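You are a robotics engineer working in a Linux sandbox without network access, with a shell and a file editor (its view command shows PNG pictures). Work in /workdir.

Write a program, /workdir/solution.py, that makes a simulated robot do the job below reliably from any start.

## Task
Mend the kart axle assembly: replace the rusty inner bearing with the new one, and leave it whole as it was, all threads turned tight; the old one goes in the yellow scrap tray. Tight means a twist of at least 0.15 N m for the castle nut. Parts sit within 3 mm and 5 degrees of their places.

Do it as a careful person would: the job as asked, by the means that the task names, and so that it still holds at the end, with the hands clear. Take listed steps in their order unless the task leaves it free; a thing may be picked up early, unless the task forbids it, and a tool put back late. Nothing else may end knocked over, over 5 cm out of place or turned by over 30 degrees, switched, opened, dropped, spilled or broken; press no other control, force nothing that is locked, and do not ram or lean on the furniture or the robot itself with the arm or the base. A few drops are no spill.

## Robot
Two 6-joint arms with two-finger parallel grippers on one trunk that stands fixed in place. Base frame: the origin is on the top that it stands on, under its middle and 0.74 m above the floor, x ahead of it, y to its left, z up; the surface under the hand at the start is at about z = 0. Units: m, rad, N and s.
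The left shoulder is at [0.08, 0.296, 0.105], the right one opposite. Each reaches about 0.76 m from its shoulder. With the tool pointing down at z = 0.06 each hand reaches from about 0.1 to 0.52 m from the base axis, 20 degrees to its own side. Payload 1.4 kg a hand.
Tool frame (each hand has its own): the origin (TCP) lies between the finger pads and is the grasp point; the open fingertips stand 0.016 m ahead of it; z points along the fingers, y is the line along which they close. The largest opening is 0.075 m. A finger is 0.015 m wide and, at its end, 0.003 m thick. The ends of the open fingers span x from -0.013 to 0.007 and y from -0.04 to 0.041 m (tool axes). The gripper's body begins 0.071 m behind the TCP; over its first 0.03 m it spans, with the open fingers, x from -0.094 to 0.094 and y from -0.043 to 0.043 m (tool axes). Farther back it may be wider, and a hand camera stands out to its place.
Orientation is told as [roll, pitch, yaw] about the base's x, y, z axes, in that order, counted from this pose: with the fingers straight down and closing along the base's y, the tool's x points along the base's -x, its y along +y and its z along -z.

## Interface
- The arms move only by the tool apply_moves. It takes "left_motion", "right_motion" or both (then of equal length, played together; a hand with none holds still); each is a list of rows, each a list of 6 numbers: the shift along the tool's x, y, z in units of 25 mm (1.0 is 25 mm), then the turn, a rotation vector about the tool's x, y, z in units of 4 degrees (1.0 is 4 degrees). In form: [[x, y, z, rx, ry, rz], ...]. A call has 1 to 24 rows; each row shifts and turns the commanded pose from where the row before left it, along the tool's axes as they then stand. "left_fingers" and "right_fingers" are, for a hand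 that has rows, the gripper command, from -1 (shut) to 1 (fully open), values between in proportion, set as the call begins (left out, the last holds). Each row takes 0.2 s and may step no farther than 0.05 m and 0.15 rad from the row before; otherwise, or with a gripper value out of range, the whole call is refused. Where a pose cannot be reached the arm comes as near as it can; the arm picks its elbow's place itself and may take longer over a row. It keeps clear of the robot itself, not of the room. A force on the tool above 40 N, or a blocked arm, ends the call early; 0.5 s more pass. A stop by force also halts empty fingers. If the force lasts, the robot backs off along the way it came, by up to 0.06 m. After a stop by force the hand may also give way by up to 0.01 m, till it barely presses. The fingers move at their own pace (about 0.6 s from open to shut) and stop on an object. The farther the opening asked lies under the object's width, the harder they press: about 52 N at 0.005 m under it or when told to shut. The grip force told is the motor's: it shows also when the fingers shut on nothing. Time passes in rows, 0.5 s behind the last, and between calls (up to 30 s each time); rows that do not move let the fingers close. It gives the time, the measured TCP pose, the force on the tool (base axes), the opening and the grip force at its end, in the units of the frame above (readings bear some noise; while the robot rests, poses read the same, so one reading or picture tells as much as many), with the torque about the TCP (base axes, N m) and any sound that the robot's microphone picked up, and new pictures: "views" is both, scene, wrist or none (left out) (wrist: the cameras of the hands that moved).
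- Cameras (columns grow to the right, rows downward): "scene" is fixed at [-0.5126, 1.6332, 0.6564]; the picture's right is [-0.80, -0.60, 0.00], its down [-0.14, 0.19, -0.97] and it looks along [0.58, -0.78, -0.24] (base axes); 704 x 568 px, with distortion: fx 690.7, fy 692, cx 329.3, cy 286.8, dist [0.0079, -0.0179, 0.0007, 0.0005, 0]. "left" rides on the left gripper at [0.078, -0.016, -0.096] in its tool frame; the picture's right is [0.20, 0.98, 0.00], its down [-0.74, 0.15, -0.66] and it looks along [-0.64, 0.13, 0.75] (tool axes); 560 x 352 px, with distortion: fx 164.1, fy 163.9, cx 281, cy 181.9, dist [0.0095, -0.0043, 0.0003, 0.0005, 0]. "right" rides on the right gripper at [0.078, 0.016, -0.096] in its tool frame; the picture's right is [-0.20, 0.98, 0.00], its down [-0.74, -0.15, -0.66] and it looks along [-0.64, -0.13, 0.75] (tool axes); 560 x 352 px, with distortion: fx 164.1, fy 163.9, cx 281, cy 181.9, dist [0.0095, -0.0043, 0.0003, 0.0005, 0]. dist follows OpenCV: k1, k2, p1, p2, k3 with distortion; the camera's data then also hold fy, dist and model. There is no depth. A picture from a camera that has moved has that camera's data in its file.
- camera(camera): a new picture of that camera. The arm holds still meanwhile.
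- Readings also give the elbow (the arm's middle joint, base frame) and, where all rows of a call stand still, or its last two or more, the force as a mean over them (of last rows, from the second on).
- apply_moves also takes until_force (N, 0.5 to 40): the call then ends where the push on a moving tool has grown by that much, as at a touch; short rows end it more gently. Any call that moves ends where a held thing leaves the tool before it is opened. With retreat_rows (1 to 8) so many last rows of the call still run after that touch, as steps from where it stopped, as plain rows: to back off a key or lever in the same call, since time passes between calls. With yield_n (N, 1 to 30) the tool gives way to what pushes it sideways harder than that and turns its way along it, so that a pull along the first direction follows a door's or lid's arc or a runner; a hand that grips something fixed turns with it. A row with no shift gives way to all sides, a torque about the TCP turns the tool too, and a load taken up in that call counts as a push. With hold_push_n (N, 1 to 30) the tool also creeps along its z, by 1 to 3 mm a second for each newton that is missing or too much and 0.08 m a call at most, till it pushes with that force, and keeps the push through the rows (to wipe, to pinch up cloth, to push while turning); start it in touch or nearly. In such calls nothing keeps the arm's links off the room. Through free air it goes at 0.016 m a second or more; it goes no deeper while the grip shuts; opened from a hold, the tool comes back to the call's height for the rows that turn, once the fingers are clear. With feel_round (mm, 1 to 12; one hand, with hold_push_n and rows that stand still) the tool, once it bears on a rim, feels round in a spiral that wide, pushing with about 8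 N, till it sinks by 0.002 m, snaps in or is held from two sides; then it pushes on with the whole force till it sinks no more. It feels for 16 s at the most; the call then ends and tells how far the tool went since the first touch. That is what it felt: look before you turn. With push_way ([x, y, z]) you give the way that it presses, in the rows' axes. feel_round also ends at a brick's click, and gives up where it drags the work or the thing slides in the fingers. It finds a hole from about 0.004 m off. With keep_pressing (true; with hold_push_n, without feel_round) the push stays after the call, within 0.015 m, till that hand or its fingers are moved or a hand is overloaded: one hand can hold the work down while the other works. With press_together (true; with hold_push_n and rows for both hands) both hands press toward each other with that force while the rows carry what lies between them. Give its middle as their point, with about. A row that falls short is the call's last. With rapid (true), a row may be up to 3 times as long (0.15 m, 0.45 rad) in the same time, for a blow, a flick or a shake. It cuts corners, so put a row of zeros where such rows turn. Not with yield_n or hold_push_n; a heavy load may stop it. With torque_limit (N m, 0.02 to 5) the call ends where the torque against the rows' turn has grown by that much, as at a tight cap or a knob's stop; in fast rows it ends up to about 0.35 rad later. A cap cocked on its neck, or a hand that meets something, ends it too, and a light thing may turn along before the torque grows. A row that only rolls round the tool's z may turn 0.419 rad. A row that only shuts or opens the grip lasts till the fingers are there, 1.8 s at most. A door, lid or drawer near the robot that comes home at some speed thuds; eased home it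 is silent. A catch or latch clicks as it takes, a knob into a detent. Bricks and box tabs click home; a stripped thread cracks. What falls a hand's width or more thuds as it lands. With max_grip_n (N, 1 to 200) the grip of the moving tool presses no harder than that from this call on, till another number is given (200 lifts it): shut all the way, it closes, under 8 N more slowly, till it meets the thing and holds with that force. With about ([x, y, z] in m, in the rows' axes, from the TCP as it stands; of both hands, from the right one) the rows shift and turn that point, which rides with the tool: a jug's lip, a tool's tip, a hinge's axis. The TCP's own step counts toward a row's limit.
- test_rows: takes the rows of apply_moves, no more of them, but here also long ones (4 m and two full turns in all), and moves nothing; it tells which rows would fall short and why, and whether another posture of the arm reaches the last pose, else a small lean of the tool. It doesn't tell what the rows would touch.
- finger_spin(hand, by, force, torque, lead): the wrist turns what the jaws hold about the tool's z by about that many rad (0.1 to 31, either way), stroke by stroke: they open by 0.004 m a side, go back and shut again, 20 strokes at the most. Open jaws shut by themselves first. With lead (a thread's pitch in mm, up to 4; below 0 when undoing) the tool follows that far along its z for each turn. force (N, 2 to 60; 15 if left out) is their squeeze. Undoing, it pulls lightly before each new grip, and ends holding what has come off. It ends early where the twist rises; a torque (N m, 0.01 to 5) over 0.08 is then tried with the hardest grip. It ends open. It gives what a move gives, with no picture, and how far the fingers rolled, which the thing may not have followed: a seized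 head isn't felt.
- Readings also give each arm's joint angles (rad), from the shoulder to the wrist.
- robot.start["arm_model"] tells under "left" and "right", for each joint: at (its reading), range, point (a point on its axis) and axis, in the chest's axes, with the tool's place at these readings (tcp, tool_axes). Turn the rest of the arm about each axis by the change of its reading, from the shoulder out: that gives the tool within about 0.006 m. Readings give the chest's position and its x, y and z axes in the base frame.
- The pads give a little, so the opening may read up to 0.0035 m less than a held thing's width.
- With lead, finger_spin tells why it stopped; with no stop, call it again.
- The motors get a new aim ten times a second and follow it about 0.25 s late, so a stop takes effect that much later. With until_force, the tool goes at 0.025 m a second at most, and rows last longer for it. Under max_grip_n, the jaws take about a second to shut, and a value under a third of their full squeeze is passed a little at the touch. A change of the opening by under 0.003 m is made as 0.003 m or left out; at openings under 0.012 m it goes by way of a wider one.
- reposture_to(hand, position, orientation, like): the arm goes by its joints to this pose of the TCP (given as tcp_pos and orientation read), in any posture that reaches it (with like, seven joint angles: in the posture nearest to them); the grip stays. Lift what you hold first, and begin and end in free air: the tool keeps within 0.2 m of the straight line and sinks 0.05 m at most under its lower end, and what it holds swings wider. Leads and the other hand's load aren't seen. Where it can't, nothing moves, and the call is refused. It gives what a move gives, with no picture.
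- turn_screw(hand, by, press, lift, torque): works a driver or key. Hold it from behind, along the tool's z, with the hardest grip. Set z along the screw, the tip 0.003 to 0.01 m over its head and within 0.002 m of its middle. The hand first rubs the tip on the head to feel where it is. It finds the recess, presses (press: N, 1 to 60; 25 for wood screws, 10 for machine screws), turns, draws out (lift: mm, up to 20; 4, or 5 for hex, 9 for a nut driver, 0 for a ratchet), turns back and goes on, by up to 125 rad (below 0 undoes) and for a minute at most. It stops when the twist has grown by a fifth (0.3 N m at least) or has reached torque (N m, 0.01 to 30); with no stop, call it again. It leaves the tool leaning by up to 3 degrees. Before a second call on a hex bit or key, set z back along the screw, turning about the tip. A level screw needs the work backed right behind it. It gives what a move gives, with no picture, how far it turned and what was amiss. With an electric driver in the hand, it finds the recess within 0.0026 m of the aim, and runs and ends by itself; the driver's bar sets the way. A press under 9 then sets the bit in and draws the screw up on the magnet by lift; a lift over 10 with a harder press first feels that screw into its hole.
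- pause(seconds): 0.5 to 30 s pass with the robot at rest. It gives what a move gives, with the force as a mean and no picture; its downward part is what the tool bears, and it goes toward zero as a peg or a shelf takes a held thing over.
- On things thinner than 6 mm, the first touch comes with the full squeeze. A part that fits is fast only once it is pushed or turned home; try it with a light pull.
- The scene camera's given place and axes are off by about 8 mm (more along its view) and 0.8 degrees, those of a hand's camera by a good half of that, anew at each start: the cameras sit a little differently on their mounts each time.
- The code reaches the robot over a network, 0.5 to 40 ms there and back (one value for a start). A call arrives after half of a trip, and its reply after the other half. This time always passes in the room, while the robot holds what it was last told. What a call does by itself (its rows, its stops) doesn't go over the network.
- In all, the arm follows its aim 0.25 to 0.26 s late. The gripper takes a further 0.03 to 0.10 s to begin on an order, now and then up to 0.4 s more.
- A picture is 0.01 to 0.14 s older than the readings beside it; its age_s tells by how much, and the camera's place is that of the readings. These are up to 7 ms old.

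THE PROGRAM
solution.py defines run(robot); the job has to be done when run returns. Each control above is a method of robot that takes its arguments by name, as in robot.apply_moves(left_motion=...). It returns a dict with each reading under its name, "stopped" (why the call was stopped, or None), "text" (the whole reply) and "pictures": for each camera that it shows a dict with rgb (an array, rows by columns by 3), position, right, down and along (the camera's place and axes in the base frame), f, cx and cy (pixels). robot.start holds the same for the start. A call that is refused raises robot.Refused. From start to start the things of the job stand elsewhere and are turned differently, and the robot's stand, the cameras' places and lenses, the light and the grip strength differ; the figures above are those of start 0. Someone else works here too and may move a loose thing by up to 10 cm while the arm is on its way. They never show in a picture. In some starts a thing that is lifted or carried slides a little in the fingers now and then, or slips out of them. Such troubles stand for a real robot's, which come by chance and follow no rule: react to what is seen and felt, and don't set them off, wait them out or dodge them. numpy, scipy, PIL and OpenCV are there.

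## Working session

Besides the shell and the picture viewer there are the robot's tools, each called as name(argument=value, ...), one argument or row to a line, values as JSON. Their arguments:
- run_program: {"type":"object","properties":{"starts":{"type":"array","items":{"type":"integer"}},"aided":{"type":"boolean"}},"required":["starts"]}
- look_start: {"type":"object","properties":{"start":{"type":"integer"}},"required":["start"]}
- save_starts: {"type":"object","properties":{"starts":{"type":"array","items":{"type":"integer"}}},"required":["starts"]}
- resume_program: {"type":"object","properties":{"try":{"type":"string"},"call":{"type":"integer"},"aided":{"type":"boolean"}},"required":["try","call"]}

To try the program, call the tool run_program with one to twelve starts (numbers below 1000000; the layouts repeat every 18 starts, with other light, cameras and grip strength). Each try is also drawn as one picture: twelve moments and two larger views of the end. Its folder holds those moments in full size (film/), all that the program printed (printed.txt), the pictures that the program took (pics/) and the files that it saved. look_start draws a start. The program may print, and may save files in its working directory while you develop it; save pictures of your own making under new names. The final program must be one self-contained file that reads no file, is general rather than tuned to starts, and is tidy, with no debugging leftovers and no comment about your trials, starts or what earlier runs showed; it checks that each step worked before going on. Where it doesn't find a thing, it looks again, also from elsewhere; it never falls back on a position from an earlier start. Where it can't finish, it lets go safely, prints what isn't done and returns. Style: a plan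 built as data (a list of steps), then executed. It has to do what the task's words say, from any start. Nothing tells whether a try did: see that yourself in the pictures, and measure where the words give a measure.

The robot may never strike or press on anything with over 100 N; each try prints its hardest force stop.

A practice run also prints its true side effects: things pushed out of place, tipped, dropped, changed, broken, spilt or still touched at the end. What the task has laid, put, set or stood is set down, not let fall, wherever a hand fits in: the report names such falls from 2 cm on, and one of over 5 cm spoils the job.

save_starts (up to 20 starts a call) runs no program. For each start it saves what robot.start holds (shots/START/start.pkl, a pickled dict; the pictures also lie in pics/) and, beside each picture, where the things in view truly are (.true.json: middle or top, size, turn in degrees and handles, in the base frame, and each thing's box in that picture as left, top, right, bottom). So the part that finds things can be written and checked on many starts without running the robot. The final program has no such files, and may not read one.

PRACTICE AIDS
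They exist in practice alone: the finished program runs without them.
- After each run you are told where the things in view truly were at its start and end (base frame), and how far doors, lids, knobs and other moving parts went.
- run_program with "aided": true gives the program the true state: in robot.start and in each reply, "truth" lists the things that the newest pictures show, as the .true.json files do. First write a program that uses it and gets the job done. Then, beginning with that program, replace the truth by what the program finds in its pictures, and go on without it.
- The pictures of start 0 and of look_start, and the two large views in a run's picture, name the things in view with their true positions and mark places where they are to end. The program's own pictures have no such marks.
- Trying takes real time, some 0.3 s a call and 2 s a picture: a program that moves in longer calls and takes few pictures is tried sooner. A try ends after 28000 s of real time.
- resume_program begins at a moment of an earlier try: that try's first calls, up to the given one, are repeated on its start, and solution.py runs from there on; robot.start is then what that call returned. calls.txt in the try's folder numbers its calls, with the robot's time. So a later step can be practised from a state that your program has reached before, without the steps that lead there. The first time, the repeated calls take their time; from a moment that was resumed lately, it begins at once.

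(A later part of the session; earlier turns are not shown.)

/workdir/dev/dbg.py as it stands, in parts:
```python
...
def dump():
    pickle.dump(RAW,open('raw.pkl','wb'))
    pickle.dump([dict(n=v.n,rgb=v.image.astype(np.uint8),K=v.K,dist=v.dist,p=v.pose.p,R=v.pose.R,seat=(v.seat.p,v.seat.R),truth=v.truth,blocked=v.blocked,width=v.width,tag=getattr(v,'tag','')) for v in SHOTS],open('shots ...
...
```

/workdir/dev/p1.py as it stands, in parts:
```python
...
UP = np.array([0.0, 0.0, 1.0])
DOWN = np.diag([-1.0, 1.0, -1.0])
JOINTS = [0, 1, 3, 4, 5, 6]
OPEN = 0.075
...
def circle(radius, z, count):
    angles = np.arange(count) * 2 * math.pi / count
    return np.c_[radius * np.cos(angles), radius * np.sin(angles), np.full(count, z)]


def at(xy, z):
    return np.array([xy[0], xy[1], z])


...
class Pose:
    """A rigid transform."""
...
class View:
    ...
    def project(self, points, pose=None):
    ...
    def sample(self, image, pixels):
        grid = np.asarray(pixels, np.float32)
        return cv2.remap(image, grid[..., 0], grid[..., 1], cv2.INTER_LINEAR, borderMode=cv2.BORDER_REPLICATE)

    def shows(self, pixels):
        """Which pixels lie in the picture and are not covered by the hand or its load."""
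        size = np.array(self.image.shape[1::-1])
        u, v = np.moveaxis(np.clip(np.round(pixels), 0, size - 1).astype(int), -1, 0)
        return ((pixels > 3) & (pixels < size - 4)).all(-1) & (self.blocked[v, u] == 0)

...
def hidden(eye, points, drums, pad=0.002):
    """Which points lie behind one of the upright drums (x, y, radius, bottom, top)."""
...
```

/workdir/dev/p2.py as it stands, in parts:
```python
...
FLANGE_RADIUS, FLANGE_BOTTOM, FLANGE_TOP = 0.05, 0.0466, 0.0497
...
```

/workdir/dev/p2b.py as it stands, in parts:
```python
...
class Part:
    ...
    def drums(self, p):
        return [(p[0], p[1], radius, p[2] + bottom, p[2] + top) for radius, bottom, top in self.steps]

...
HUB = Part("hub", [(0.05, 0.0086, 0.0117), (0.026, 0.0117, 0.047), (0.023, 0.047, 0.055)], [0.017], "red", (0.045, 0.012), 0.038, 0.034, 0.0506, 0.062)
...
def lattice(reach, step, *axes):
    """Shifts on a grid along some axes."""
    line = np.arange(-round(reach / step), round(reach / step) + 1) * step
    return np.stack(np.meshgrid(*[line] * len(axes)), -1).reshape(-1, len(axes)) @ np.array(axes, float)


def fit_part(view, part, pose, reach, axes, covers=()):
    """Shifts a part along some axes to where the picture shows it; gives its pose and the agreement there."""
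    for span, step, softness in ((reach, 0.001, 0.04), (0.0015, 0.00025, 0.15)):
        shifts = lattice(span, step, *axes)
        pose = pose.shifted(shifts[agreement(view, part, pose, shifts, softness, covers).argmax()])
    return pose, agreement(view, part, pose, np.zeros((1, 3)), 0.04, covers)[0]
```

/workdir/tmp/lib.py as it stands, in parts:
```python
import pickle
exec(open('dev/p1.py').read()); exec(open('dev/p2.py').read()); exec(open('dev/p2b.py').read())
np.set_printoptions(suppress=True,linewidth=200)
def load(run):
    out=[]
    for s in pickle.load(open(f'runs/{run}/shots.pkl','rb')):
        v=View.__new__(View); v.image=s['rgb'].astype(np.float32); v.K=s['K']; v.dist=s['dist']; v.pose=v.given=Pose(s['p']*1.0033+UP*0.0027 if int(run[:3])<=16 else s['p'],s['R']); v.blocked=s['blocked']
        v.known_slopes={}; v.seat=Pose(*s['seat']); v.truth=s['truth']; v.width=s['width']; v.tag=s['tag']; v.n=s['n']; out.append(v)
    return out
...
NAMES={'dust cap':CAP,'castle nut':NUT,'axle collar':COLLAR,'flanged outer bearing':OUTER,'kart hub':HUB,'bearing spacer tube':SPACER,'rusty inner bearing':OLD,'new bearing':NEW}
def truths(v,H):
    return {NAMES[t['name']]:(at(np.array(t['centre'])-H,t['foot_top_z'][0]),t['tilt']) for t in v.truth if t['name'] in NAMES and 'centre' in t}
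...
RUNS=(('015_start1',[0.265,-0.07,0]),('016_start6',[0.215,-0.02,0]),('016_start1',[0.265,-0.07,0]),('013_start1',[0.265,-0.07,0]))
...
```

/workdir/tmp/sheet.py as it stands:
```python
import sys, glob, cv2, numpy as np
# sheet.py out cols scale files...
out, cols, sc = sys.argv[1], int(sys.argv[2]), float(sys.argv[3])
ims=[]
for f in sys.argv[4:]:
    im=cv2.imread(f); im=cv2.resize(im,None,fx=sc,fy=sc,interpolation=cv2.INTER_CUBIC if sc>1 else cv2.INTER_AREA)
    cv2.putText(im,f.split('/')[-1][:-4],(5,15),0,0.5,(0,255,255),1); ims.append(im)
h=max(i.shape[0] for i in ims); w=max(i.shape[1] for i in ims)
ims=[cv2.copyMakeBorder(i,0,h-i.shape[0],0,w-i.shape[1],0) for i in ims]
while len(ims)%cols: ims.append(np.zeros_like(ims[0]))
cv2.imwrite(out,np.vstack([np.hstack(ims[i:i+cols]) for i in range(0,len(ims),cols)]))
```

```bash
cd /workdir; cat runs/015_start1/printed.txt | cut -c1-150 | head -40; python3 - <<'E'
import pickle,numpy as np
for s in range(18):
    d=pickle.load(open(f'shots/{s}/start.pkl','rb'))
    print(s,d['left_tcp_pos'],d['left_orientation'],d['right_tcp_pos'],d['right_orientation'])
print(d['arm_model']['right']['range'],d['arm_model']['right']['point'],d['arm_model']['right']['tcp'])
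E
```

```text
dust cap [0. 0.] -> [-1.2  0.1  0.3] ([-1.0, -1.0], np.float64(86.0), -90.0, 1)
dust cap [1.5 0. ] -> [ 1.6 -0.1  7.1] ([1.0, 2.0], np.float64(93.0), -90.0, 1)
dust cap [-3. -0.] -> [-2.   0.1  0.7] ([-1.0, -1.0], np.float64(86.0), -90.0, 1)
dust cap [0. 3.] -> [-0.9  3.3  7. ] ([-3.0, 2.0], np.float64(93.0), -90.0, 1)
dust cap [-0. -5.] -> [ 0.1 -5.3 14.8] ([4.0, -3.0], np.float64(100.0), -90.0, 2)
axle col [0. 0.] -> [ 0.3  0.1 -0.7] ([0.0, 0.0], np.float64(101.0), -91.0, 0)
axle col [1.5 0. ] -> [ 0.3 -0.5 -1.2] ([0.0, 0.0], np.float64(101.0), -92.0, 0)
axle col [-3. -0.] -> [-0.5 -0.2 -0.5] ([0.0, 0.0], np.float64(101.0), -92.0, 1)
axle col [0. 3.] -> [ 0.2  1.2 -0.9] ([0.0, 0.0], np.float64(101.0), -92.0, 1)
axle col [-0. -5.] -> [ 0.1 -6.  22.4] ([5.0, -3.0], np.float64(124.0), -92.0, 2)
flanged  [0. 0.] -> [ 0.1 -0.5 -0. ] ([0.0, 0.0], np.float64(85.0), -89.0, 1)
flanged  [1.5 0. ] -> [ 0.2 -0.9 -0.4] ([0.0, 0.0], np.float64(85.0), -89.0, 0)
flanged  [-3. -0.] -> [-0.2 -0.4  0.1] ([0.0, 0.0], np.float64(85.0), -89.0, 1)
flanged  [0. 3.] -> [ 0.7  4.  39.3] ([-2.0, 3.0], np.float64(124.0), -89.0, 1)
flanged  [-0. -5.] -> [-0.1 -4.9 39.1] ([4.0, -3.0], np.float64(124.0), -89.0, 1)
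kart hub [0. 0.] -> [ 1.  -0.3  0.1] ([0.0, -1.0], np.float64(38.0), -90.0, 1)
kart hub [1.5 0. ] -> [2.  0.1 0.1] ([0.0, 1.0], np.float64(38.0), -90.0, 0)
kart hub [-3. -0.] -> [-0.6 -0.3  0.1] ([-1.0, -1.0], np.float64(37.0), -89.0, 1)
kart hub [0. 3.] -> [ 0.1  3.3 36.4] ([-3.0, 2.0], np.float64(74.0), -90.0, 1)
kart hub [-0. -5.] -> [ 1.1 -4.9 36.4] ([4.0, -3.0], np.float64(74.0), -89.0, 1)
bearing  [0. 0.] -> [ 0.5 -1.3  0.1] ([0.0, 0.0], np.float64(48.0), -89.0, 1)
bearing  [1.5 0. ] -> [ 0.8  0.2 -0. ] ([0.0, 0.0], np.float64(48.0), -88.0, 0)
bearing  [-3. -0.] -> [-0.2  0.1  0.1] ([0.0, 0.0], np.float64(48.0), -89.0, 1)
bearing  [0. 3.] -> [0.7 1.1 0. ] ([0.0, 0.0], np.float64(48.0), -90.0, 1)
bearing  [-0. -5.] -> [ 0.3 -1.7  0. ] ([0.0, 0.0], np.float64(48.0), -89.0, 1)
rusty in [0. 0.] -> [ 0.7 -1.2 -0.1] ([0.0, 0.0], np.float64(36.0), -89.0, 1)
rusty in [1.5 0. ] -> [ 0.8 -1.  -0.2] ([0.0, 0.0], np.float64(36.0), -89.0, 0)
rusty in [-3. -0.] -> [ 0.1 -0.8 -0.3] ([0.0, 0.0], np.float64(36.0), -89.0, 2)
rusty in [0. 3.] -> [ 1.   0.9 -0.6] ([0.0, 0.0], np.float64(36.0), -89.0, 1)
rusty in [-0. -5.] -> [ 0.6 -2.5 -0.2] ([0.0, 0.0], np.float64(36.0), -88.0, 1)
0 [0.3878, 0.2186, 0.1276] [-0.004, 0.005, 0.004] [0.3989, -0.2964, 0.12] [0.007, 0.024, 0.0]
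1 [0.3054, 0.2963, 0.1208] [-0.007, 0.009, 0.0] [0.3978, -0.2953, 0.1208] [0.009, 0.024, 0.002]
2 [0.3967, 0.2957, 0.1153] [-0.007, 0.017, 0.0] [0.3973, -0.2958, 0.1206] [0.007, 0.028, 0.0]
3 [0.3952, 0.2963, 0.1183] [-0.005, 0.021, 0.002] [0.3973, -0.2959, 0.1208] [0.005, 0.028, 0.001]
4 [0.3975, 0.2967, 0.1195] [-0.007, 0.012, -0.005] [0.3967, -0.2963, 0.1208] [0.005, 0.031, -0.009]
5 [0.3958, 0.2961, 0.1151] [-0.005, 0.019, 0.002] [0.3976, -0.296, 0.1208] [0.007, 0.03, -0.002]
6 [0.3954, 0.2963, 0.1207] [-0.005, 0.021, 0.002] [0.3956, -0.2955, 0.1241] [0.009, 0.026, 0.004]
7 [0.3888, 0.2184, 0.1465] [0.002, 0.019, -0.009] [0.3954, -0.2962, 0.1232] [0.005, 0.035, -0.002]
8 [0.3974, 0.296, 0.1069] [-0.007, 0.014, 0.0] [0.3972, -0.2962, 0.1205] [0.005, 0.029, 0.0]
9 [0.3974, 0.2958, 0.1155] [-0.007, 0.014, 0.0] [0.3979, -0.2957, 0.1206] [0.007, 0.026, 0.0]
10 [0.3949, 0.2964, 0.1155] [-0.007, 0.023, 0.0] [0.3974, -0.2959, 0.1204] [0.007, 0.028, -0.003]
11 [0.3982, 0.296, 0.1209] [-0.005, 0.007, 0.002] [0.3966, -0.2959, 0.1209] [0.007, 0.031, -0.002]
12 [0.3963, 0.2961, 0.1155] [-0.006, 0.015, 0.002] [0.3977, -0.2958, 0.1206] [0.005, 0.026, -0.002]
13 [0.3982, 0.2964, 0.117] [-0.004, 0.011, 0.0] [0.3963, -0.2957, 0.1207] [0.007, 0.033, 0.0]
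14 [0.3888, 0.2189, 0.1496] [0.003, 0.007, -0.009] [0.398, -0.2962, 0.1201] [0.007, 0.026, -0.002]
15 [0.3971, 0.2957, 0.1151] [-0.007, 0.014, 0.0] [0.3978, -0.2962, 0.1205] [0.005, 0.026, -0.002]
16 [0.3875, 0.2178, 0.1246] [-0.002, 0.018, -0.009] [0.3969, -0.296, 0.1208] [0.005, 0.032, 0.0]
17 [0.3984, 0.2958, 0.1139] [-0.005, 0.009, 0.0] [0.3976, -0.2957, 0.1203] [0.007, 0.028, 0.0]
[[-2.58309, 3.01942], [-1.53589, 2.05949], [0.0, 0.0], [0.03491, 3.05433], [-1.53589, 1.53589], [0.03491, 3.10669], [-2.05949, 2.05949]] [[0.06, -0.3, -0.0409], [0.08, -0.2998, 0.0], [0.08, -0.2998, 0.0], [0.1967, -0.2988, 0.2368], [0.4483, -0.2968, 0.2542], [0.4857, -0.2965, 0.1791], [0.4453, -0.2966, 0.1449]] [0.3977, -0.2957, 0.0152]
```

```bash
cd /workdir; python3 - <<'E'
import json,glob,numpy as np,pickle
L={}
for s in range(18):
    T={}
    for f in glob.glob(f'shots/{s}/**/*.true.json',recursive=True):
        d=json.load(open(f))
        d=d if isinstance(d,list) else d.get('things',d)
        for t in d:
            if 'centre' in t: T[t['name']]=t
    L[s]=T
    H=np.array(T['kart hub']['centre']) if 'kart hub' in T else np.array(T['dust cap']['centre'])
    out=[]
    for n,t in T.items():
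        if 'leaflet' in n: out.append((n[:6],np.round(t['centre'][:2],3).tolist(),t['yaw']))
    others=[(n[:10],np.round(t['centre'][:2],2).tolist()) for n,t in T.items() if 'leaflet' not in n and n not in('kart hub','dust cap','new bearing','yellow scrap tray') and abs(t['centre'][1])<0.55 and t['centre'][0]<0.6]
    print(s,H[:2],out,others)
pickle.dump(L,open('tmp/layouts.pkl','wb'))
E
python3 tmp/sheet.py tmp/s.png 3 0.8 shots/{3,7,1,6,16,17}/pics/000_left.png shots/{17,9,2}/pics/000_right.png
```

```text
0 [ 0.265 -0.12 ] [('kart a', [0.545, -0.096], -87.0), ('motor ', [0.59, 0.341], 180.0), ('carton', [0.49, -0.621], 0.0)] [('new spark ', [0.29, 0.52]), ('reed block', [0.22, 0.52]), ('parts bloc', [0.21, 0.52]), ('small carb', [0.14, 0.52])]
1 [ 0.265 -0.07 ] [('carton', [0.49, -0.571], 0.0), ('motor ', [0.59, 0.391], 180.0), ('kart a', [0.601, -0.028], -79.0)] []
2 [0.315 0.03 ] [('carton', [0.54, -0.471], 0.0), ('motor ', [0.64, 0.491], 180.0), ('kart a', [0.62, 0.001], -97.0)] []
3 [ 0.165 -0.07 ] [('motor ', [0.49, 0.394], 180.0), ('carton', [0.39, -0.571], 0.0), ('kart a', [0.512, -0.008], -108.0)] []
4 [ 0.315 -0.07 ] [('motor ', [0.645, 0.398], 179.0), ('carton', [0.54, -0.571], 0.0), ('kart a', [0.625, -0.028], -90.0)] []
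5 [0.315 0.03 ] [('carton', [0.54, -0.471], 0.0), ('motor ', [0.64, 0.491], 180.0), ('kart a', [0.616, 0.038], -83.0)] []
6 [ 0.215 -0.02 ] [('motor ', [0.54, 0.441], 180.0), ('carton', [0.44, -0.521], 0.0), ('kart a', [0.52, -0.041], -98.0)] []
7 [ 0.315 -0.12 ] [('motor ', [0.64, 0.341], 180.0), ('kart a', [0.588, -0.008], -89.0), ('carton', [0.54, -0.621], 0.0)] [('new spark ', [0.34, 0.52]), ('reed block', [0.27, 0.52]), ('parts bloc', [0.26, 0.52]), ('small carb', [0.18, 0.52])]
8 [ 0.315 -0.02 ] [('carton', [0.54, -0.521], 0.0), ('motor ', [0.64, 0.441], 180.0), ('kart a', [0.634, 0.016], -79.0)] []
9 [0.215 0.03 ] [('carton', [0.44, -0.471], 0.0), ('kart a', [0.535, 0.087], -103.0), ('motor ', [0.54, 0.491], 180.0)] []
10 [ 0.315 -0.07 ] [('motor ', [0.665, 0.398], 180.0), ('carton', [0.54, -0.571], 0.0), ('kart a', [0.633, 0.049], -105.0)] []
11 [0.315 0.03 ] [('carton', [0.54, -0.471], 0.0), ('kart a', [0.597, 0.044], -94.0), ('motor ', [0.64, 0.491], 180.0)] []
12 [0.215 0.03 ] [('carton', [0.44, -0.471], 0.0), ('kart a', [0.535, 0.13], -82.0), ('motor ', [0.54, 0.491], 180.0)] []
13 [ 0.265 -0.02 ] [('motor ', [0.59, 0.441], 180.0), ('carton', [0.49, -0.521], 0.0), ('kart a', [0.605, 0.093], -102.0)] []
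14 [ 0.315 -0.12 ] [('motor ', [0.64, 0.341], 180.0), ('kart a', [0.626, -0.046], -98.0), ('carton', [0.54, -0.621], 0.0)] [('new spark ', [0.34, 0.52]), ('reed block', [0.27, 0.52]), ('parts bloc', [0.26, 0.52]), ('small carb', [0.18, 0.52])]
15 [0.265 0.03 ] [('carton', [0.49, -0.471], 0.0), ('kart a', [0.582, 0.119], -89.0), ('motor ', [0.59, 0.491], 180.0)] []
16 [ 0.215 -0.12 ] [('motor ', [0.54, 0.341], 180.0), ('kart a', [0.532, -0.031], -78.0), ('carton', [0.44, -0.621], 0.0)] [('new spark ', [0.24, 0.52]), ('reed block', [0.17, 0.52]), ('parts bloc', [0.16, 0.52]), ('small carb', [0.08, 0.52])]
17 [0.315 0.08 ] [('carton', [0.54, -0.421], 0.0), ('kart a', [0.635, 0.062], -84.0), ('motor ', [0.64, 0.541], 180.0)] []
```

View /workdir/tmp/s.png

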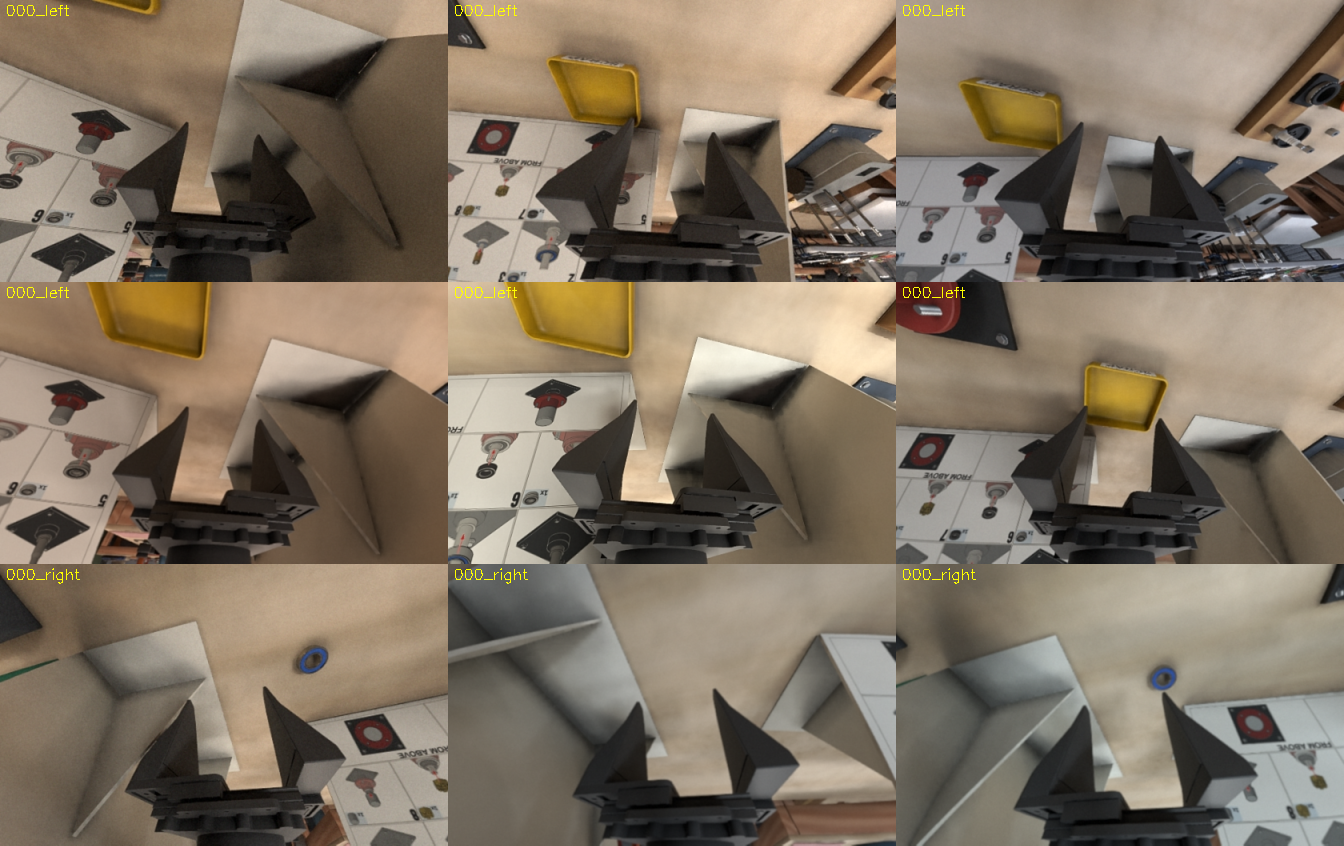

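```bash
cd /workdir; cat > dev/p2c.py <<'E'


# ---------------------------------------------------------------- finding things

CELL = 0.002
PLAN_VIEW = lattice(0.45, CELL, *FLAT).reshape(451, 451, 3)


def from_above(view, colour, z, covers=()):
    """A level grid about the camera, and where on it the picture shows a colour."""
    points = PLAN_VIEW + at(view.pose.p, z)
    pixels = view.project(points)
    mask = view.sample(view.coloured(colour), pixels) * view.shows(pixels)
    mask[mask > 0] *= ~hidden(view.pose.p, points[mask > 0], covers, 0.004)
    return points, mask


def ring_peaks(points, mask, radius, least, count):
    """Middles of the circles that a mask fills best."""
    size = round(radius / CELL) + 1
    ring = np.maximum(0, 1 - np.abs(np.hypot(*np.mgrid[-size:size + 1, -size:size + 1]) - radius / CELL))
    share, peaks = cv2.filter2D(mask, -1, ring / ring.sum()), []
    while len(peaks) < count and share.max() > least:
        row, column = np.unravel_index(share.argmax(), share.shape)
        peaks.append(at(points[row, column], 0.0))
        cv2.circle(share, (int(column), int(row)), size + 4, 0, -1)
    return peaks


def find_hub(view):
    """Roughly where the red hub stands, if the picture shows it."""
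    points, mask = from_above(view, HUB.colour, FLANGE_TOP)
    peaks = ring_peaks(points, mask * (np.linalg.norm(points, axis=2) < 0.45), 0.04, 0.35, 1)
    return peaks[0] if peaks else None


def find_part(view, part, covers, hint=None):
    """Where a part stands on the table, if the picture shows it."""
    points, mask = from_above(view, part.colour, part.patch[1], covers)
    best, found = 0.45, None
    for guess in ring_peaks(points, mask, part.patch[0], 0.25, 4) + ([] if hint is None else [at(hint, 0.0)]):
        pose, fit = fit_part(view, part, Pose(guess), 0.012, FLAT, covers)
        coloured = view.sample(view.coloured(part.colour), view.project(pose(circle(*part.patch, 16)))[None]).mean()
        if fit > best and coloured > 0.2:
            best, found = fit, pose.p
    return found


def find_tray(view, covers):
    """The corners of the yellow tray, if the picture shows all of it."""
    points, mask = from_above(view, "yellow", 0.016, covers)
    count, labels, stats, _ = cv2.connectedComponentsWithStats(cv2.morphologyEx(np.uint8(mask > 0.5), cv2.MORPH_CLOSE, np.ones((5, 5))))
    if count < 2:
        return None
    patch = points[labels == 1 + stats[1:, cv2.CC_STAT_AREA].argmax()]
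    box = cv2.minAreaRect(np.float32(patch[:, :2]))
    short, long = sorted(box[1])
    whole = 0.088 < short < 0.14 and 0.105 < long < 0.165 and len(patch) * CELL ** 2 > 0.7 * short * long
    return np.c_[cv2.boxPoints(box), np.zeros(4)] if whole else None
E
python3 - <<'E'
s=open('/workdir/dev/p1.py').read()
s=s.replace("DOWN = np.diag([-1.0, 1.0, -1.0])\n","FLAT = np.eye(3)[:2]\nDOWN = np.diag([-1.0, 1.0, -1.0])\n")
open('/workdir/dev/p1.py','w').write(s)
s=open('/workdir/tmp/lib.py').read()
s=s.replace("exec(open('dev/p2b.py').read())","exec(open('dev/p2b.py').read()); exec(open('dev/p2c.py').read())")
open('/workdir/tmp/lib.py','w').write(s)
E
cat > tmp/d1.py <<'E'
exec(open('tmp/lib.py').read())
import time
AX=[(0,0,0.021,0,0.036),(0,0,0.01,0,0.125),(0,0,0.075,0,0.004)]
for run,H in RUNS[:2]:
    H=np.array(H); V=load(run); last={}
    for part in NAMES.values():
        pos=[];neg=[];miss=0;t0=time.time();last={};n=0
        for v in V:
            T=truths(v,H); last.update(T)
            if v.n<10 or v.tag.startswith(('held','over','grip')) or (v.tag=='' and v.n>24): continue
            covers=AX+[d for p,(x,_) in last.items() if p is not part or x[2]>0.01 for d in p.drums(x)]+[(0.105+a,0.22+b,0.04,0,0.028) for a in(-.025,.025) for b in (-.03,.03)]
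            points,mask=from_above(v,part.colour,part.patch[1],covers); n+=1
            p=T[part][0] if part in T and T[part][0][2]<0.002 else None
            vis=p is not None and v.shows(v.project(p+circle(part.radius,part.height,12))).mean()>0.9 and not hidden(v.pose.p,p[None]+UP*0.005,covers).any()
            got=False
            for g in ring_peaks(points,mask,part.patch[0],0.25,4):
                pose,fit=fit_part(v,part,Pose(g),0.012,FLAT,covers)
                c=v.sample(v.coloured(part.colour),v.project(pose(circle(*part.patch,16)))[None]).mean()
                d=np.linalg.norm(pose.p-v.pose.p)
                if p is not None and np.linalg.norm(pose.p-p)<0.015:
                    if np.linalg.norm(pose.p-p)<0.006 and not got: got=True; pos.append((fit,c,d))
                else: neg.append((fit,c,d,v.n,*pose.p[:2]))
            if vis and not got: miss+=1; print('   miss',part.name,v.n,v.tag,round(np.linalg.norm(p-v.pose.p),2))
        pos=np.array(pos).reshape(-1,3); neg=np.array(neg).reshape(-1,6)
        print(run,part.name,'pos',len(pos),'miss',miss,'fit',np.round(np.percentile(pos[:,0],[0,20,50]),2) if len(pos) else '', 'col',np.round(np.percentile(pos[:,1],[0,20,50]),2) if len(pos) else '','t',round((time.time()-t0)/n,2))
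        for r in neg[np.argsort(-neg[:,0])[:3]]: print('      neg',np.round(r,2))
E
python3 tmp/d1.py
```

```text
   miss dust cap 204 before axle collar 0.32
   miss dust cap 289 parked axle collar 0.27
   miss dust cap 292 before flanged outer bearing 0.32
   miss dust cap 390 parked flanged outer bearing 0.29
   miss dust cap 393 before kart hub 0.32
   miss dust cap 506 before bearing spacer tube 0.32
   miss dust cap 647 before rusty inner bearing 0.31
   miss dust cap 806 survey 0.33
   miss dust cap 810 survey 0.34
   miss dust cap 812 survey 0.25
015_start1 dust cap pos 4 miss 10 fit [0.65 0.67 0.73] col [1. 1. 1.] t 0.15
      neg [ 0.33  0.71  0.38 94.    0.41 -0.05]
      neg [ 0.33  1.    0.6  15.    0.13 -0.43]
      neg [  0.32   0.99   0.32 289.     0.13  -0.43]
015_start1 castle nut pos 15 miss 0 fit [0.59 0.69 0.72] col [1. 1. 1.] t 0.07
      neg [  0.39   0.45   0.34 808.     0.12  -0.13]
   miss collar 289 parked axle collar 0.16
   miss collar 390 parked flanged outer bearing 0.19
   miss collar 802 survey 0.32
   miss collar 804 survey 0.26
   miss collar 806 survey 0.29
   miss collar 814 survey 0.41
015_start1 collar pos 0 miss 6 fit  col  t 0.12
      neg [ 0.62  1.    0.27 11.   -0.05 -0.05]
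      neg [ 0.62  1.    0.23 21.   -0.05 -0.05]
      neg [  0.61   1.     0.29 802.    -0.05  -0.05]
   miss outer bearing 390 parked flanged outer bearing 0.16
   miss outer bearing 802 survey 0.29
   miss outer bearing 814 survey 0.35
015_start1 outer bearing pos 2 miss 3 fit [0.82 0.82 0.83] col [1. 1. 1.] t 0.12
      neg [  0.44   1.     0.29 802.    -0.05  -0.05]
      neg [ 0.43  0.74  0.49 94.    0.52 -0.02]
      neg [ 0.41  1.    0.23 21.   -0.05 -0.05]
015_start1 hub pos 10 miss 0 fit [0.7  0.76 0.78] col [0.5  0.77 0.86] t 0.13
      neg [  0.37   0.37   0.4  201.     0.36  -0.04]
      neg [  0.36   0.41   0.48 810.     0.33  -0.08]
      neg [ 0.35  0.31  0.48 13.    0.33 -0.08]
015_start1 spacer pos 5 miss 0 fit [0.81 0.87 0.91] col [0.95 0.99 1.  ] t 0.07
      neg [  0.52   0.7    0.29 806.     0.08  -0.13]
      neg [  0.52   0.7    0.29 806.     0.08  -0.13]
      neg [  0.46   1.     0.3  810.     0.08  -0.12]
015_start1 rusty bearing pos 5 miss 0 fit [0.71 0.77 0.82] col [0.83 0.85 1.  ] t 0.05
      neg [  0.52   0.13   0.6  808.    -0.55   0.27]
      neg [  0.39   0.36   0.33 814.     0.08   0.06]
      neg [  0.38   0.25   0.45 808.    -0.45   0.14]
015_start1 new bearing pos 10 miss 0 fit [0.79 0.82 0.88] col [0.73 0.81 0.99] t 0.04
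016_start6 dust cap pos 1 miss 0 fit [0.74 0.74 0.74] col [1. 1. 1.] t 0.19
      neg [ 0.3   1.    0.38 17.    0.33 -0.07]
      neg [ 0.29  1.    0.4  13.    0.21 -0.17]
      neg [ 0.29  0.95  0.41 13.    0.23 -0.17]
016_start6 castle nut pos 0 miss 0 fit  col  t 0.07
      neg [ 0.43  0.88  0.49 17.    0.45  0.  ]
      neg [ 0.43  0.88  0.49 17.    0.45  0.  ]
      neg [ 0.31  0.76  0.5  17.    0.46  0.01]
016_start6 collar pos 0 miss 0 fit  col  t 0.15
      neg [ 0.58  1.    0.29 15.   -0.05 -0.05]
      neg [ 0.43  1.    0.28 11.   -0.05 -0.05]
      neg [ 0.38  1.    0.48 23.    0.34 -0.09]
016_start6 outer bearing pos 0 miss 0 fit  col  t 0.15
      neg [ 0.35  0.68  0.52 15.    0.27  0.09]
      neg [ 0.34  0.76  0.29 15.   -0.05 -0.05]
      neg [ 0.29  1.    0.46 57.    0.44 -0.28]
016_start6 hub pos 0 miss 0 fit  col  t 0.11
      neg [ 0.42  0.23  0.52 15.    0.27 -0.11]
      neg [ 0.34  0.3   0.36 19.    0.28 -0.07]
      neg [ 0.33  0.31  0.28 57.    0.27 -0.12]
016_start6 spacer pos 0 miss 0 fit  col  t 0.07
      neg [ 0.3   1.    0.34 57.    0.13  0.15]
      neg [ 0.3   1.    0.33 57.    0.07  0.15]
      neg [ 0.26  0.24  0.46 17.    0.41 -0.01]
016_start6 rusty bearing pos 0 miss 0 fit  col  t 0.05
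      neg [ 0.21  0.03  0.62 17.   -0.37  0.2 ]
      neg [ 0.07  0.04  0.6  17.   -0.38  0.15]
016_start6 new bearing pos 5 miss 0 fit [0.   0.7  0.89] col [0.43 0.84 1.  ] t 0.05
```

```bash
cd /workdir; python3 - <<'E'
s=open('dev/p2c.py').read()
a=s.index("def ring_peaks"); b=s.index("def find_tray")
s=s[:a]+'''def candidates(view, part, bottom, covers=()):
    """Places where a part's colour shows in a patch of its size, best first."""
    points, mask = from_above(view, part.colour, bottom + part.patch[1], covers)
    size = round((1.6 * part.radius + 0.005) / CELL)
    distance = np.hypot(*np.mgrid[-size - 1:size + 2, -size - 1:size + 2])
    inner, outer = (np.maximum(0, 1 - np.abs(distance - radius)) for radius in (part.patch[0] / CELL, size))
    share = cv2.filter2D(mask, -1, inner / inner.sum() - outer / outer.sum())
    share[(np.linalg.norm(points - view.pose.p, axis=2) > 0.5) | (np.linalg.norm(points, axis=2) > 0.45)] = 0
    peaks = []
    while len(peaks) < 5 and share.max() > 0.22:
        row, column = np.unravel_index(share.argmax(), share.shape)
        peaks.append(at(points[row, column], 0.0))
        cv2.circle(share, (int(column), int(row)), size // 2, 0, -1)
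    return peaks


def find_part(view, part, covers, hint=None):
    """Where a part stands on the table, if the picture shows it."""
    best, found, mask = 0.5, None, view.coloured(part.colour)
    for guess in candidates(view, part, 0.0, covers) + ([] if hint is None else [at(hint, 0.0)]):
        pose, fit = fit_part(view, part, Pose(guess), 0.012, FLAT, covers)
        if fit > best and view.sample(mask, view.project(pose(circle(*part.patch, 16)))[None]).mean() > 0.2:
            best, found = fit, pose.p
    return found


'''+s[b:]
open('dev/p2c.py','w').write(s)
s=open('tmp/d1.py').read()
s=s.replace("points,mask=from_above(v,part.colour,part.patch[1],covers); n+=1","n+=1").replace("ring_peaks(points,mask,part.patch[0],0.25,4)","candidates(v,part,0,covers)").replace("(0,0,0.075,0,0.004)","(0,0,0.087,0,0.007)")
open('tmp/d1.py','w').write(s)
E
python3 tmp/d1.py | grep -v "neg \[ *0\.[0-3]"
cat > tmp/d2.py <<'E'
exec(open('tmp/lib.py').read())
for run,H in RUNS[:2]:
    H=np.array(H)
    for v in load(run):
        if v.n<10 or v.tag.startswith(('held','over','grip')) or (v.tag=='' and v.n>24): continue
        c=find_tray(v,[])
        h=candidates(v,HUB,HUB.seat) if v.n<26 else None
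        print(run,v.n,v.tag,None if c is None else (np.round((c.mean(0)[:2]-[.105,.22])*1000),np.round(np.linalg.norm(np.diff(c,axis=0),axis=1)[:2]*1000)),h and np.round(np.array(h)[:,:2]*1000).tolist())
E
python3 tmp/d2.py
```

```text
   miss dust cap 289 parked axle collar 0.27
   miss dust cap 390 parked flanged outer bearing 0.29
015_start1 dust cap pos 12 miss 2 fit [0.64 0.7  0.77] col [1. 1. 1.] t 0.24
      neg [ 0.63  1.    0.36 94.    0.12  0.25]
      neg [  0.54   1.     0.46 390.     0.07   0.25]
      neg [  0.5    0.77   0.51 390.     0.19   0.24]
015_start1 castle nut pos 15 miss 0 fit [0.59 0.7  0.72] col [1. 1. 1.] t 0.13
015_start1 collar pos 6 miss 0 fit [0.75 0.81 0.84] col [0.36 0.98 1.  ] t 0.2
      neg [ 0.64  0.51  0.26 19.   -0.14  0.03]
      neg [  0.5    0.53   0.44 644.     0.25  -0.09]
      neg [ 0.44  0.67  0.36 19.    0.24 -0.04]
   miss outer bearing 802 survey 0.29
015_start1 outer bearing pos 4 miss 1 fit [0.53 0.7  0.83] col [0.98 0.99 1.  ] t 0.17
      neg [  0.79   0.     0.32 802.    -0.14   0.04]
      neg [  0.75   0.01   0.21 644.    -0.14   0.04]
      neg [  0.55   0.45   0.26 804.     0.04  -0.19]
015_start1 hub pos 10 miss 0 fit [0.7  0.76 0.78] col [0.5  0.77 0.86] t 0.2
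      neg [ 0.44  0.31  0.33 94.    0.35 -0.07]
015_start1 spacer pos 5 miss 0 fit [0.89 0.9  0.91] col [0.95 0.99 1.  ] t 0.12
      neg [  0.52   0.7    0.29 806.     0.08  -0.13]
      neg [  0.52   0.7    0.29 806.     0.08  -0.13]
      neg [  0.52   0.7    0.29 806.     0.08  -0.13]
015_start1 rusty bearing pos 5 miss 0 fit [0.7  0.76 0.82] col [0.83 0.85 1.  ] t 0.09
      neg [  0.     0.1    0.39 804.     0.08   0.04]
015_start1 new bearing pos 10 miss 0 fit [0.79 0.82 0.88] col [0.73 0.81 0.99] t 0.1
      neg [ 0.42  0.13  0.4  11.   -0.28  0.14]
016_start6 dust cap pos 1 miss 0 fit [0.74 0.74 0.74] col [1. 1. 1.] t 0.2
016_start6 castle nut pos 0 miss 0 fit  col  t 0.07
      neg [ 0.43  0.88  0.49 17.    0.45  0.  ]
      neg [ 0.43  0.88  0.49 17.    0.45  0.  ]
      neg [ 0.43  0.88  0.49 17.    0.45  0.  ]
016_start6 collar pos 0 miss 0 fit  col  t 0.13
      neg [ 0.44  0.67  0.45 25.    0.28  0.09]
      neg [ 0.43  0.99  0.48 13.    0.33 -0.09]
      neg [ 0.42  0.71  0.37 25.    0.21 -0.13]
016_start6 outer bearing pos 0 miss 0 fit  col  t 0.15
      neg [ 0.44  0.62  0.44 25.    0.27  0.08]
016_start6 hub pos 0 miss 0 fit  col  t 0.11
016_start6 spacer pos 0 miss 0 fit  col  t 0.08
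016_start6 rusty bearing pos 0 miss 0 fit  col  t 0.05
016_start6 new bearing pos 5 miss 0 fit [0.   0.7  0.89] col [0.43 0.84 1.  ] t 0.06
015_start1 11  None [[-5.0, -3.0], [-47.0, -17.0], [-15.0, -45.0], [17.0, 33.0]]
015_start1 13  None [[-3.0, 0.0], [279.0, -92.0], [281.0, -50.0], [-49.0, -34.0], [-15.0, -62.0]]
015_start1 15  None [[-5.0, 0.0], [-43.0, 18.0], [37.0, -2.0], [-41.0, -24.0], [293.0, 110.0]]
015_start1 17  (array([4., 5.]), array([104., 154.])) [[1.0, -6.0], [281.0, -50.0], [295.0, -90.0], [41.0, -36.0], [3.0, 36.0]]
015_start1 19  None [[-4.0, -11.0], [258.0, 95.0], [208.0, 135.0], [-56.0, -5.0], [-46.0, 65.0]]
015_start1 21  None [[-2.0, -2.0], [-48.0, -12.0], [-24.0, -48.0], [-46.0, 30.0]]
015_start1 23  None [[-4.0, -1.0], [278.0, -91.0], [276.0, -49.0], [-48.0, -23.0], [-16.0, -55.0]]
015_start1 25 before dust cap None [[-4.0, 1.0], [278.0, -51.0], [274.0, -93.0], [-54.0, -13.0], [-28.0, -47.0]]
015_start1 94 parked dust cap None None
015_start1 201 parked castle nut None None
015_start1 204 before axle collar None None
015_start1 289 parked axle collar None None
015_start1 292 before flanged outer bearing None None
015_start1 390 parked flanged outer bearing None None
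015_start1 393 before kart hub None None
015_start1 503 parked kart hub None None
015_start1 506 before bearing spacer tube None None
015_start1 644 parked bearing spacer tube None None
015_start1 647 before rusty inner bearing None None
015_start1 799 parked rusty inner bearing None None
015_start1 802 survey (array([  9., -11.]), array([116., 124.])) None
015_start1 804 survey None None
015_start1 806 survey (array([5., 6.]), array([112., 150.])) None
015_start1 808 survey None None
015_start1 810 survey (array([5., 4.]), array([142., 117.])) None
015_start1 812 survey (array([7., 3.]), array([100., 153.])) None
015_start1 814 survey (array([6., 3.]), array([126., 130.])) None
016_start6 11  (array([4., 9.]), array([116., 146.])) [[-1.0, -4.0], [213.0, -132.0], [215.0, -90.0], [-41.0, -18.0], [-13.0, -50.0]]
016_start6 13  (array([6., 6.]), array([112., 148.])) [[1.0, -4.0], [211.0, -130.0], [221.0, -88.0], [-29.0, -34.0]]
016_start6 15  None [[-3.0, 1.0], [211.0, -87.0], [277.0, 63.0], [-39.0, 25.0], [-47.0, -17.0]]
016_start6 17  (array([2., 3.]), array([150.,  96.])) [[1.0, -6.0], [31.0, -36.0], [233.0, -136.0], [197.0, -86.0]]
016_start6 19  None [[3.0, -0.0], [197.0, -94.0], [275.0, -142.0], [-59.0, -8.0]]
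016_start6 21  None [[-1.0, -5.0], [217.0, -133.0], [215.0, -91.0], [-19.0, -43.0], [-49.0, -13.0]]
016_start6 23  (array([10.,  6.]), array([111., 156.])) [[1.0, -4.0], [217.0, -132.0], [219.0, -90.0], [-29.0, -34.0]]
016_start6 25 before dust cap (array([10.,  8.]), array([112., 155.])) [[1.0, -4.0], [217.0, -132.0], [221.0, -90.0], [-25.0, -44.0]]
016_start6 57 parked dust cap None None
```

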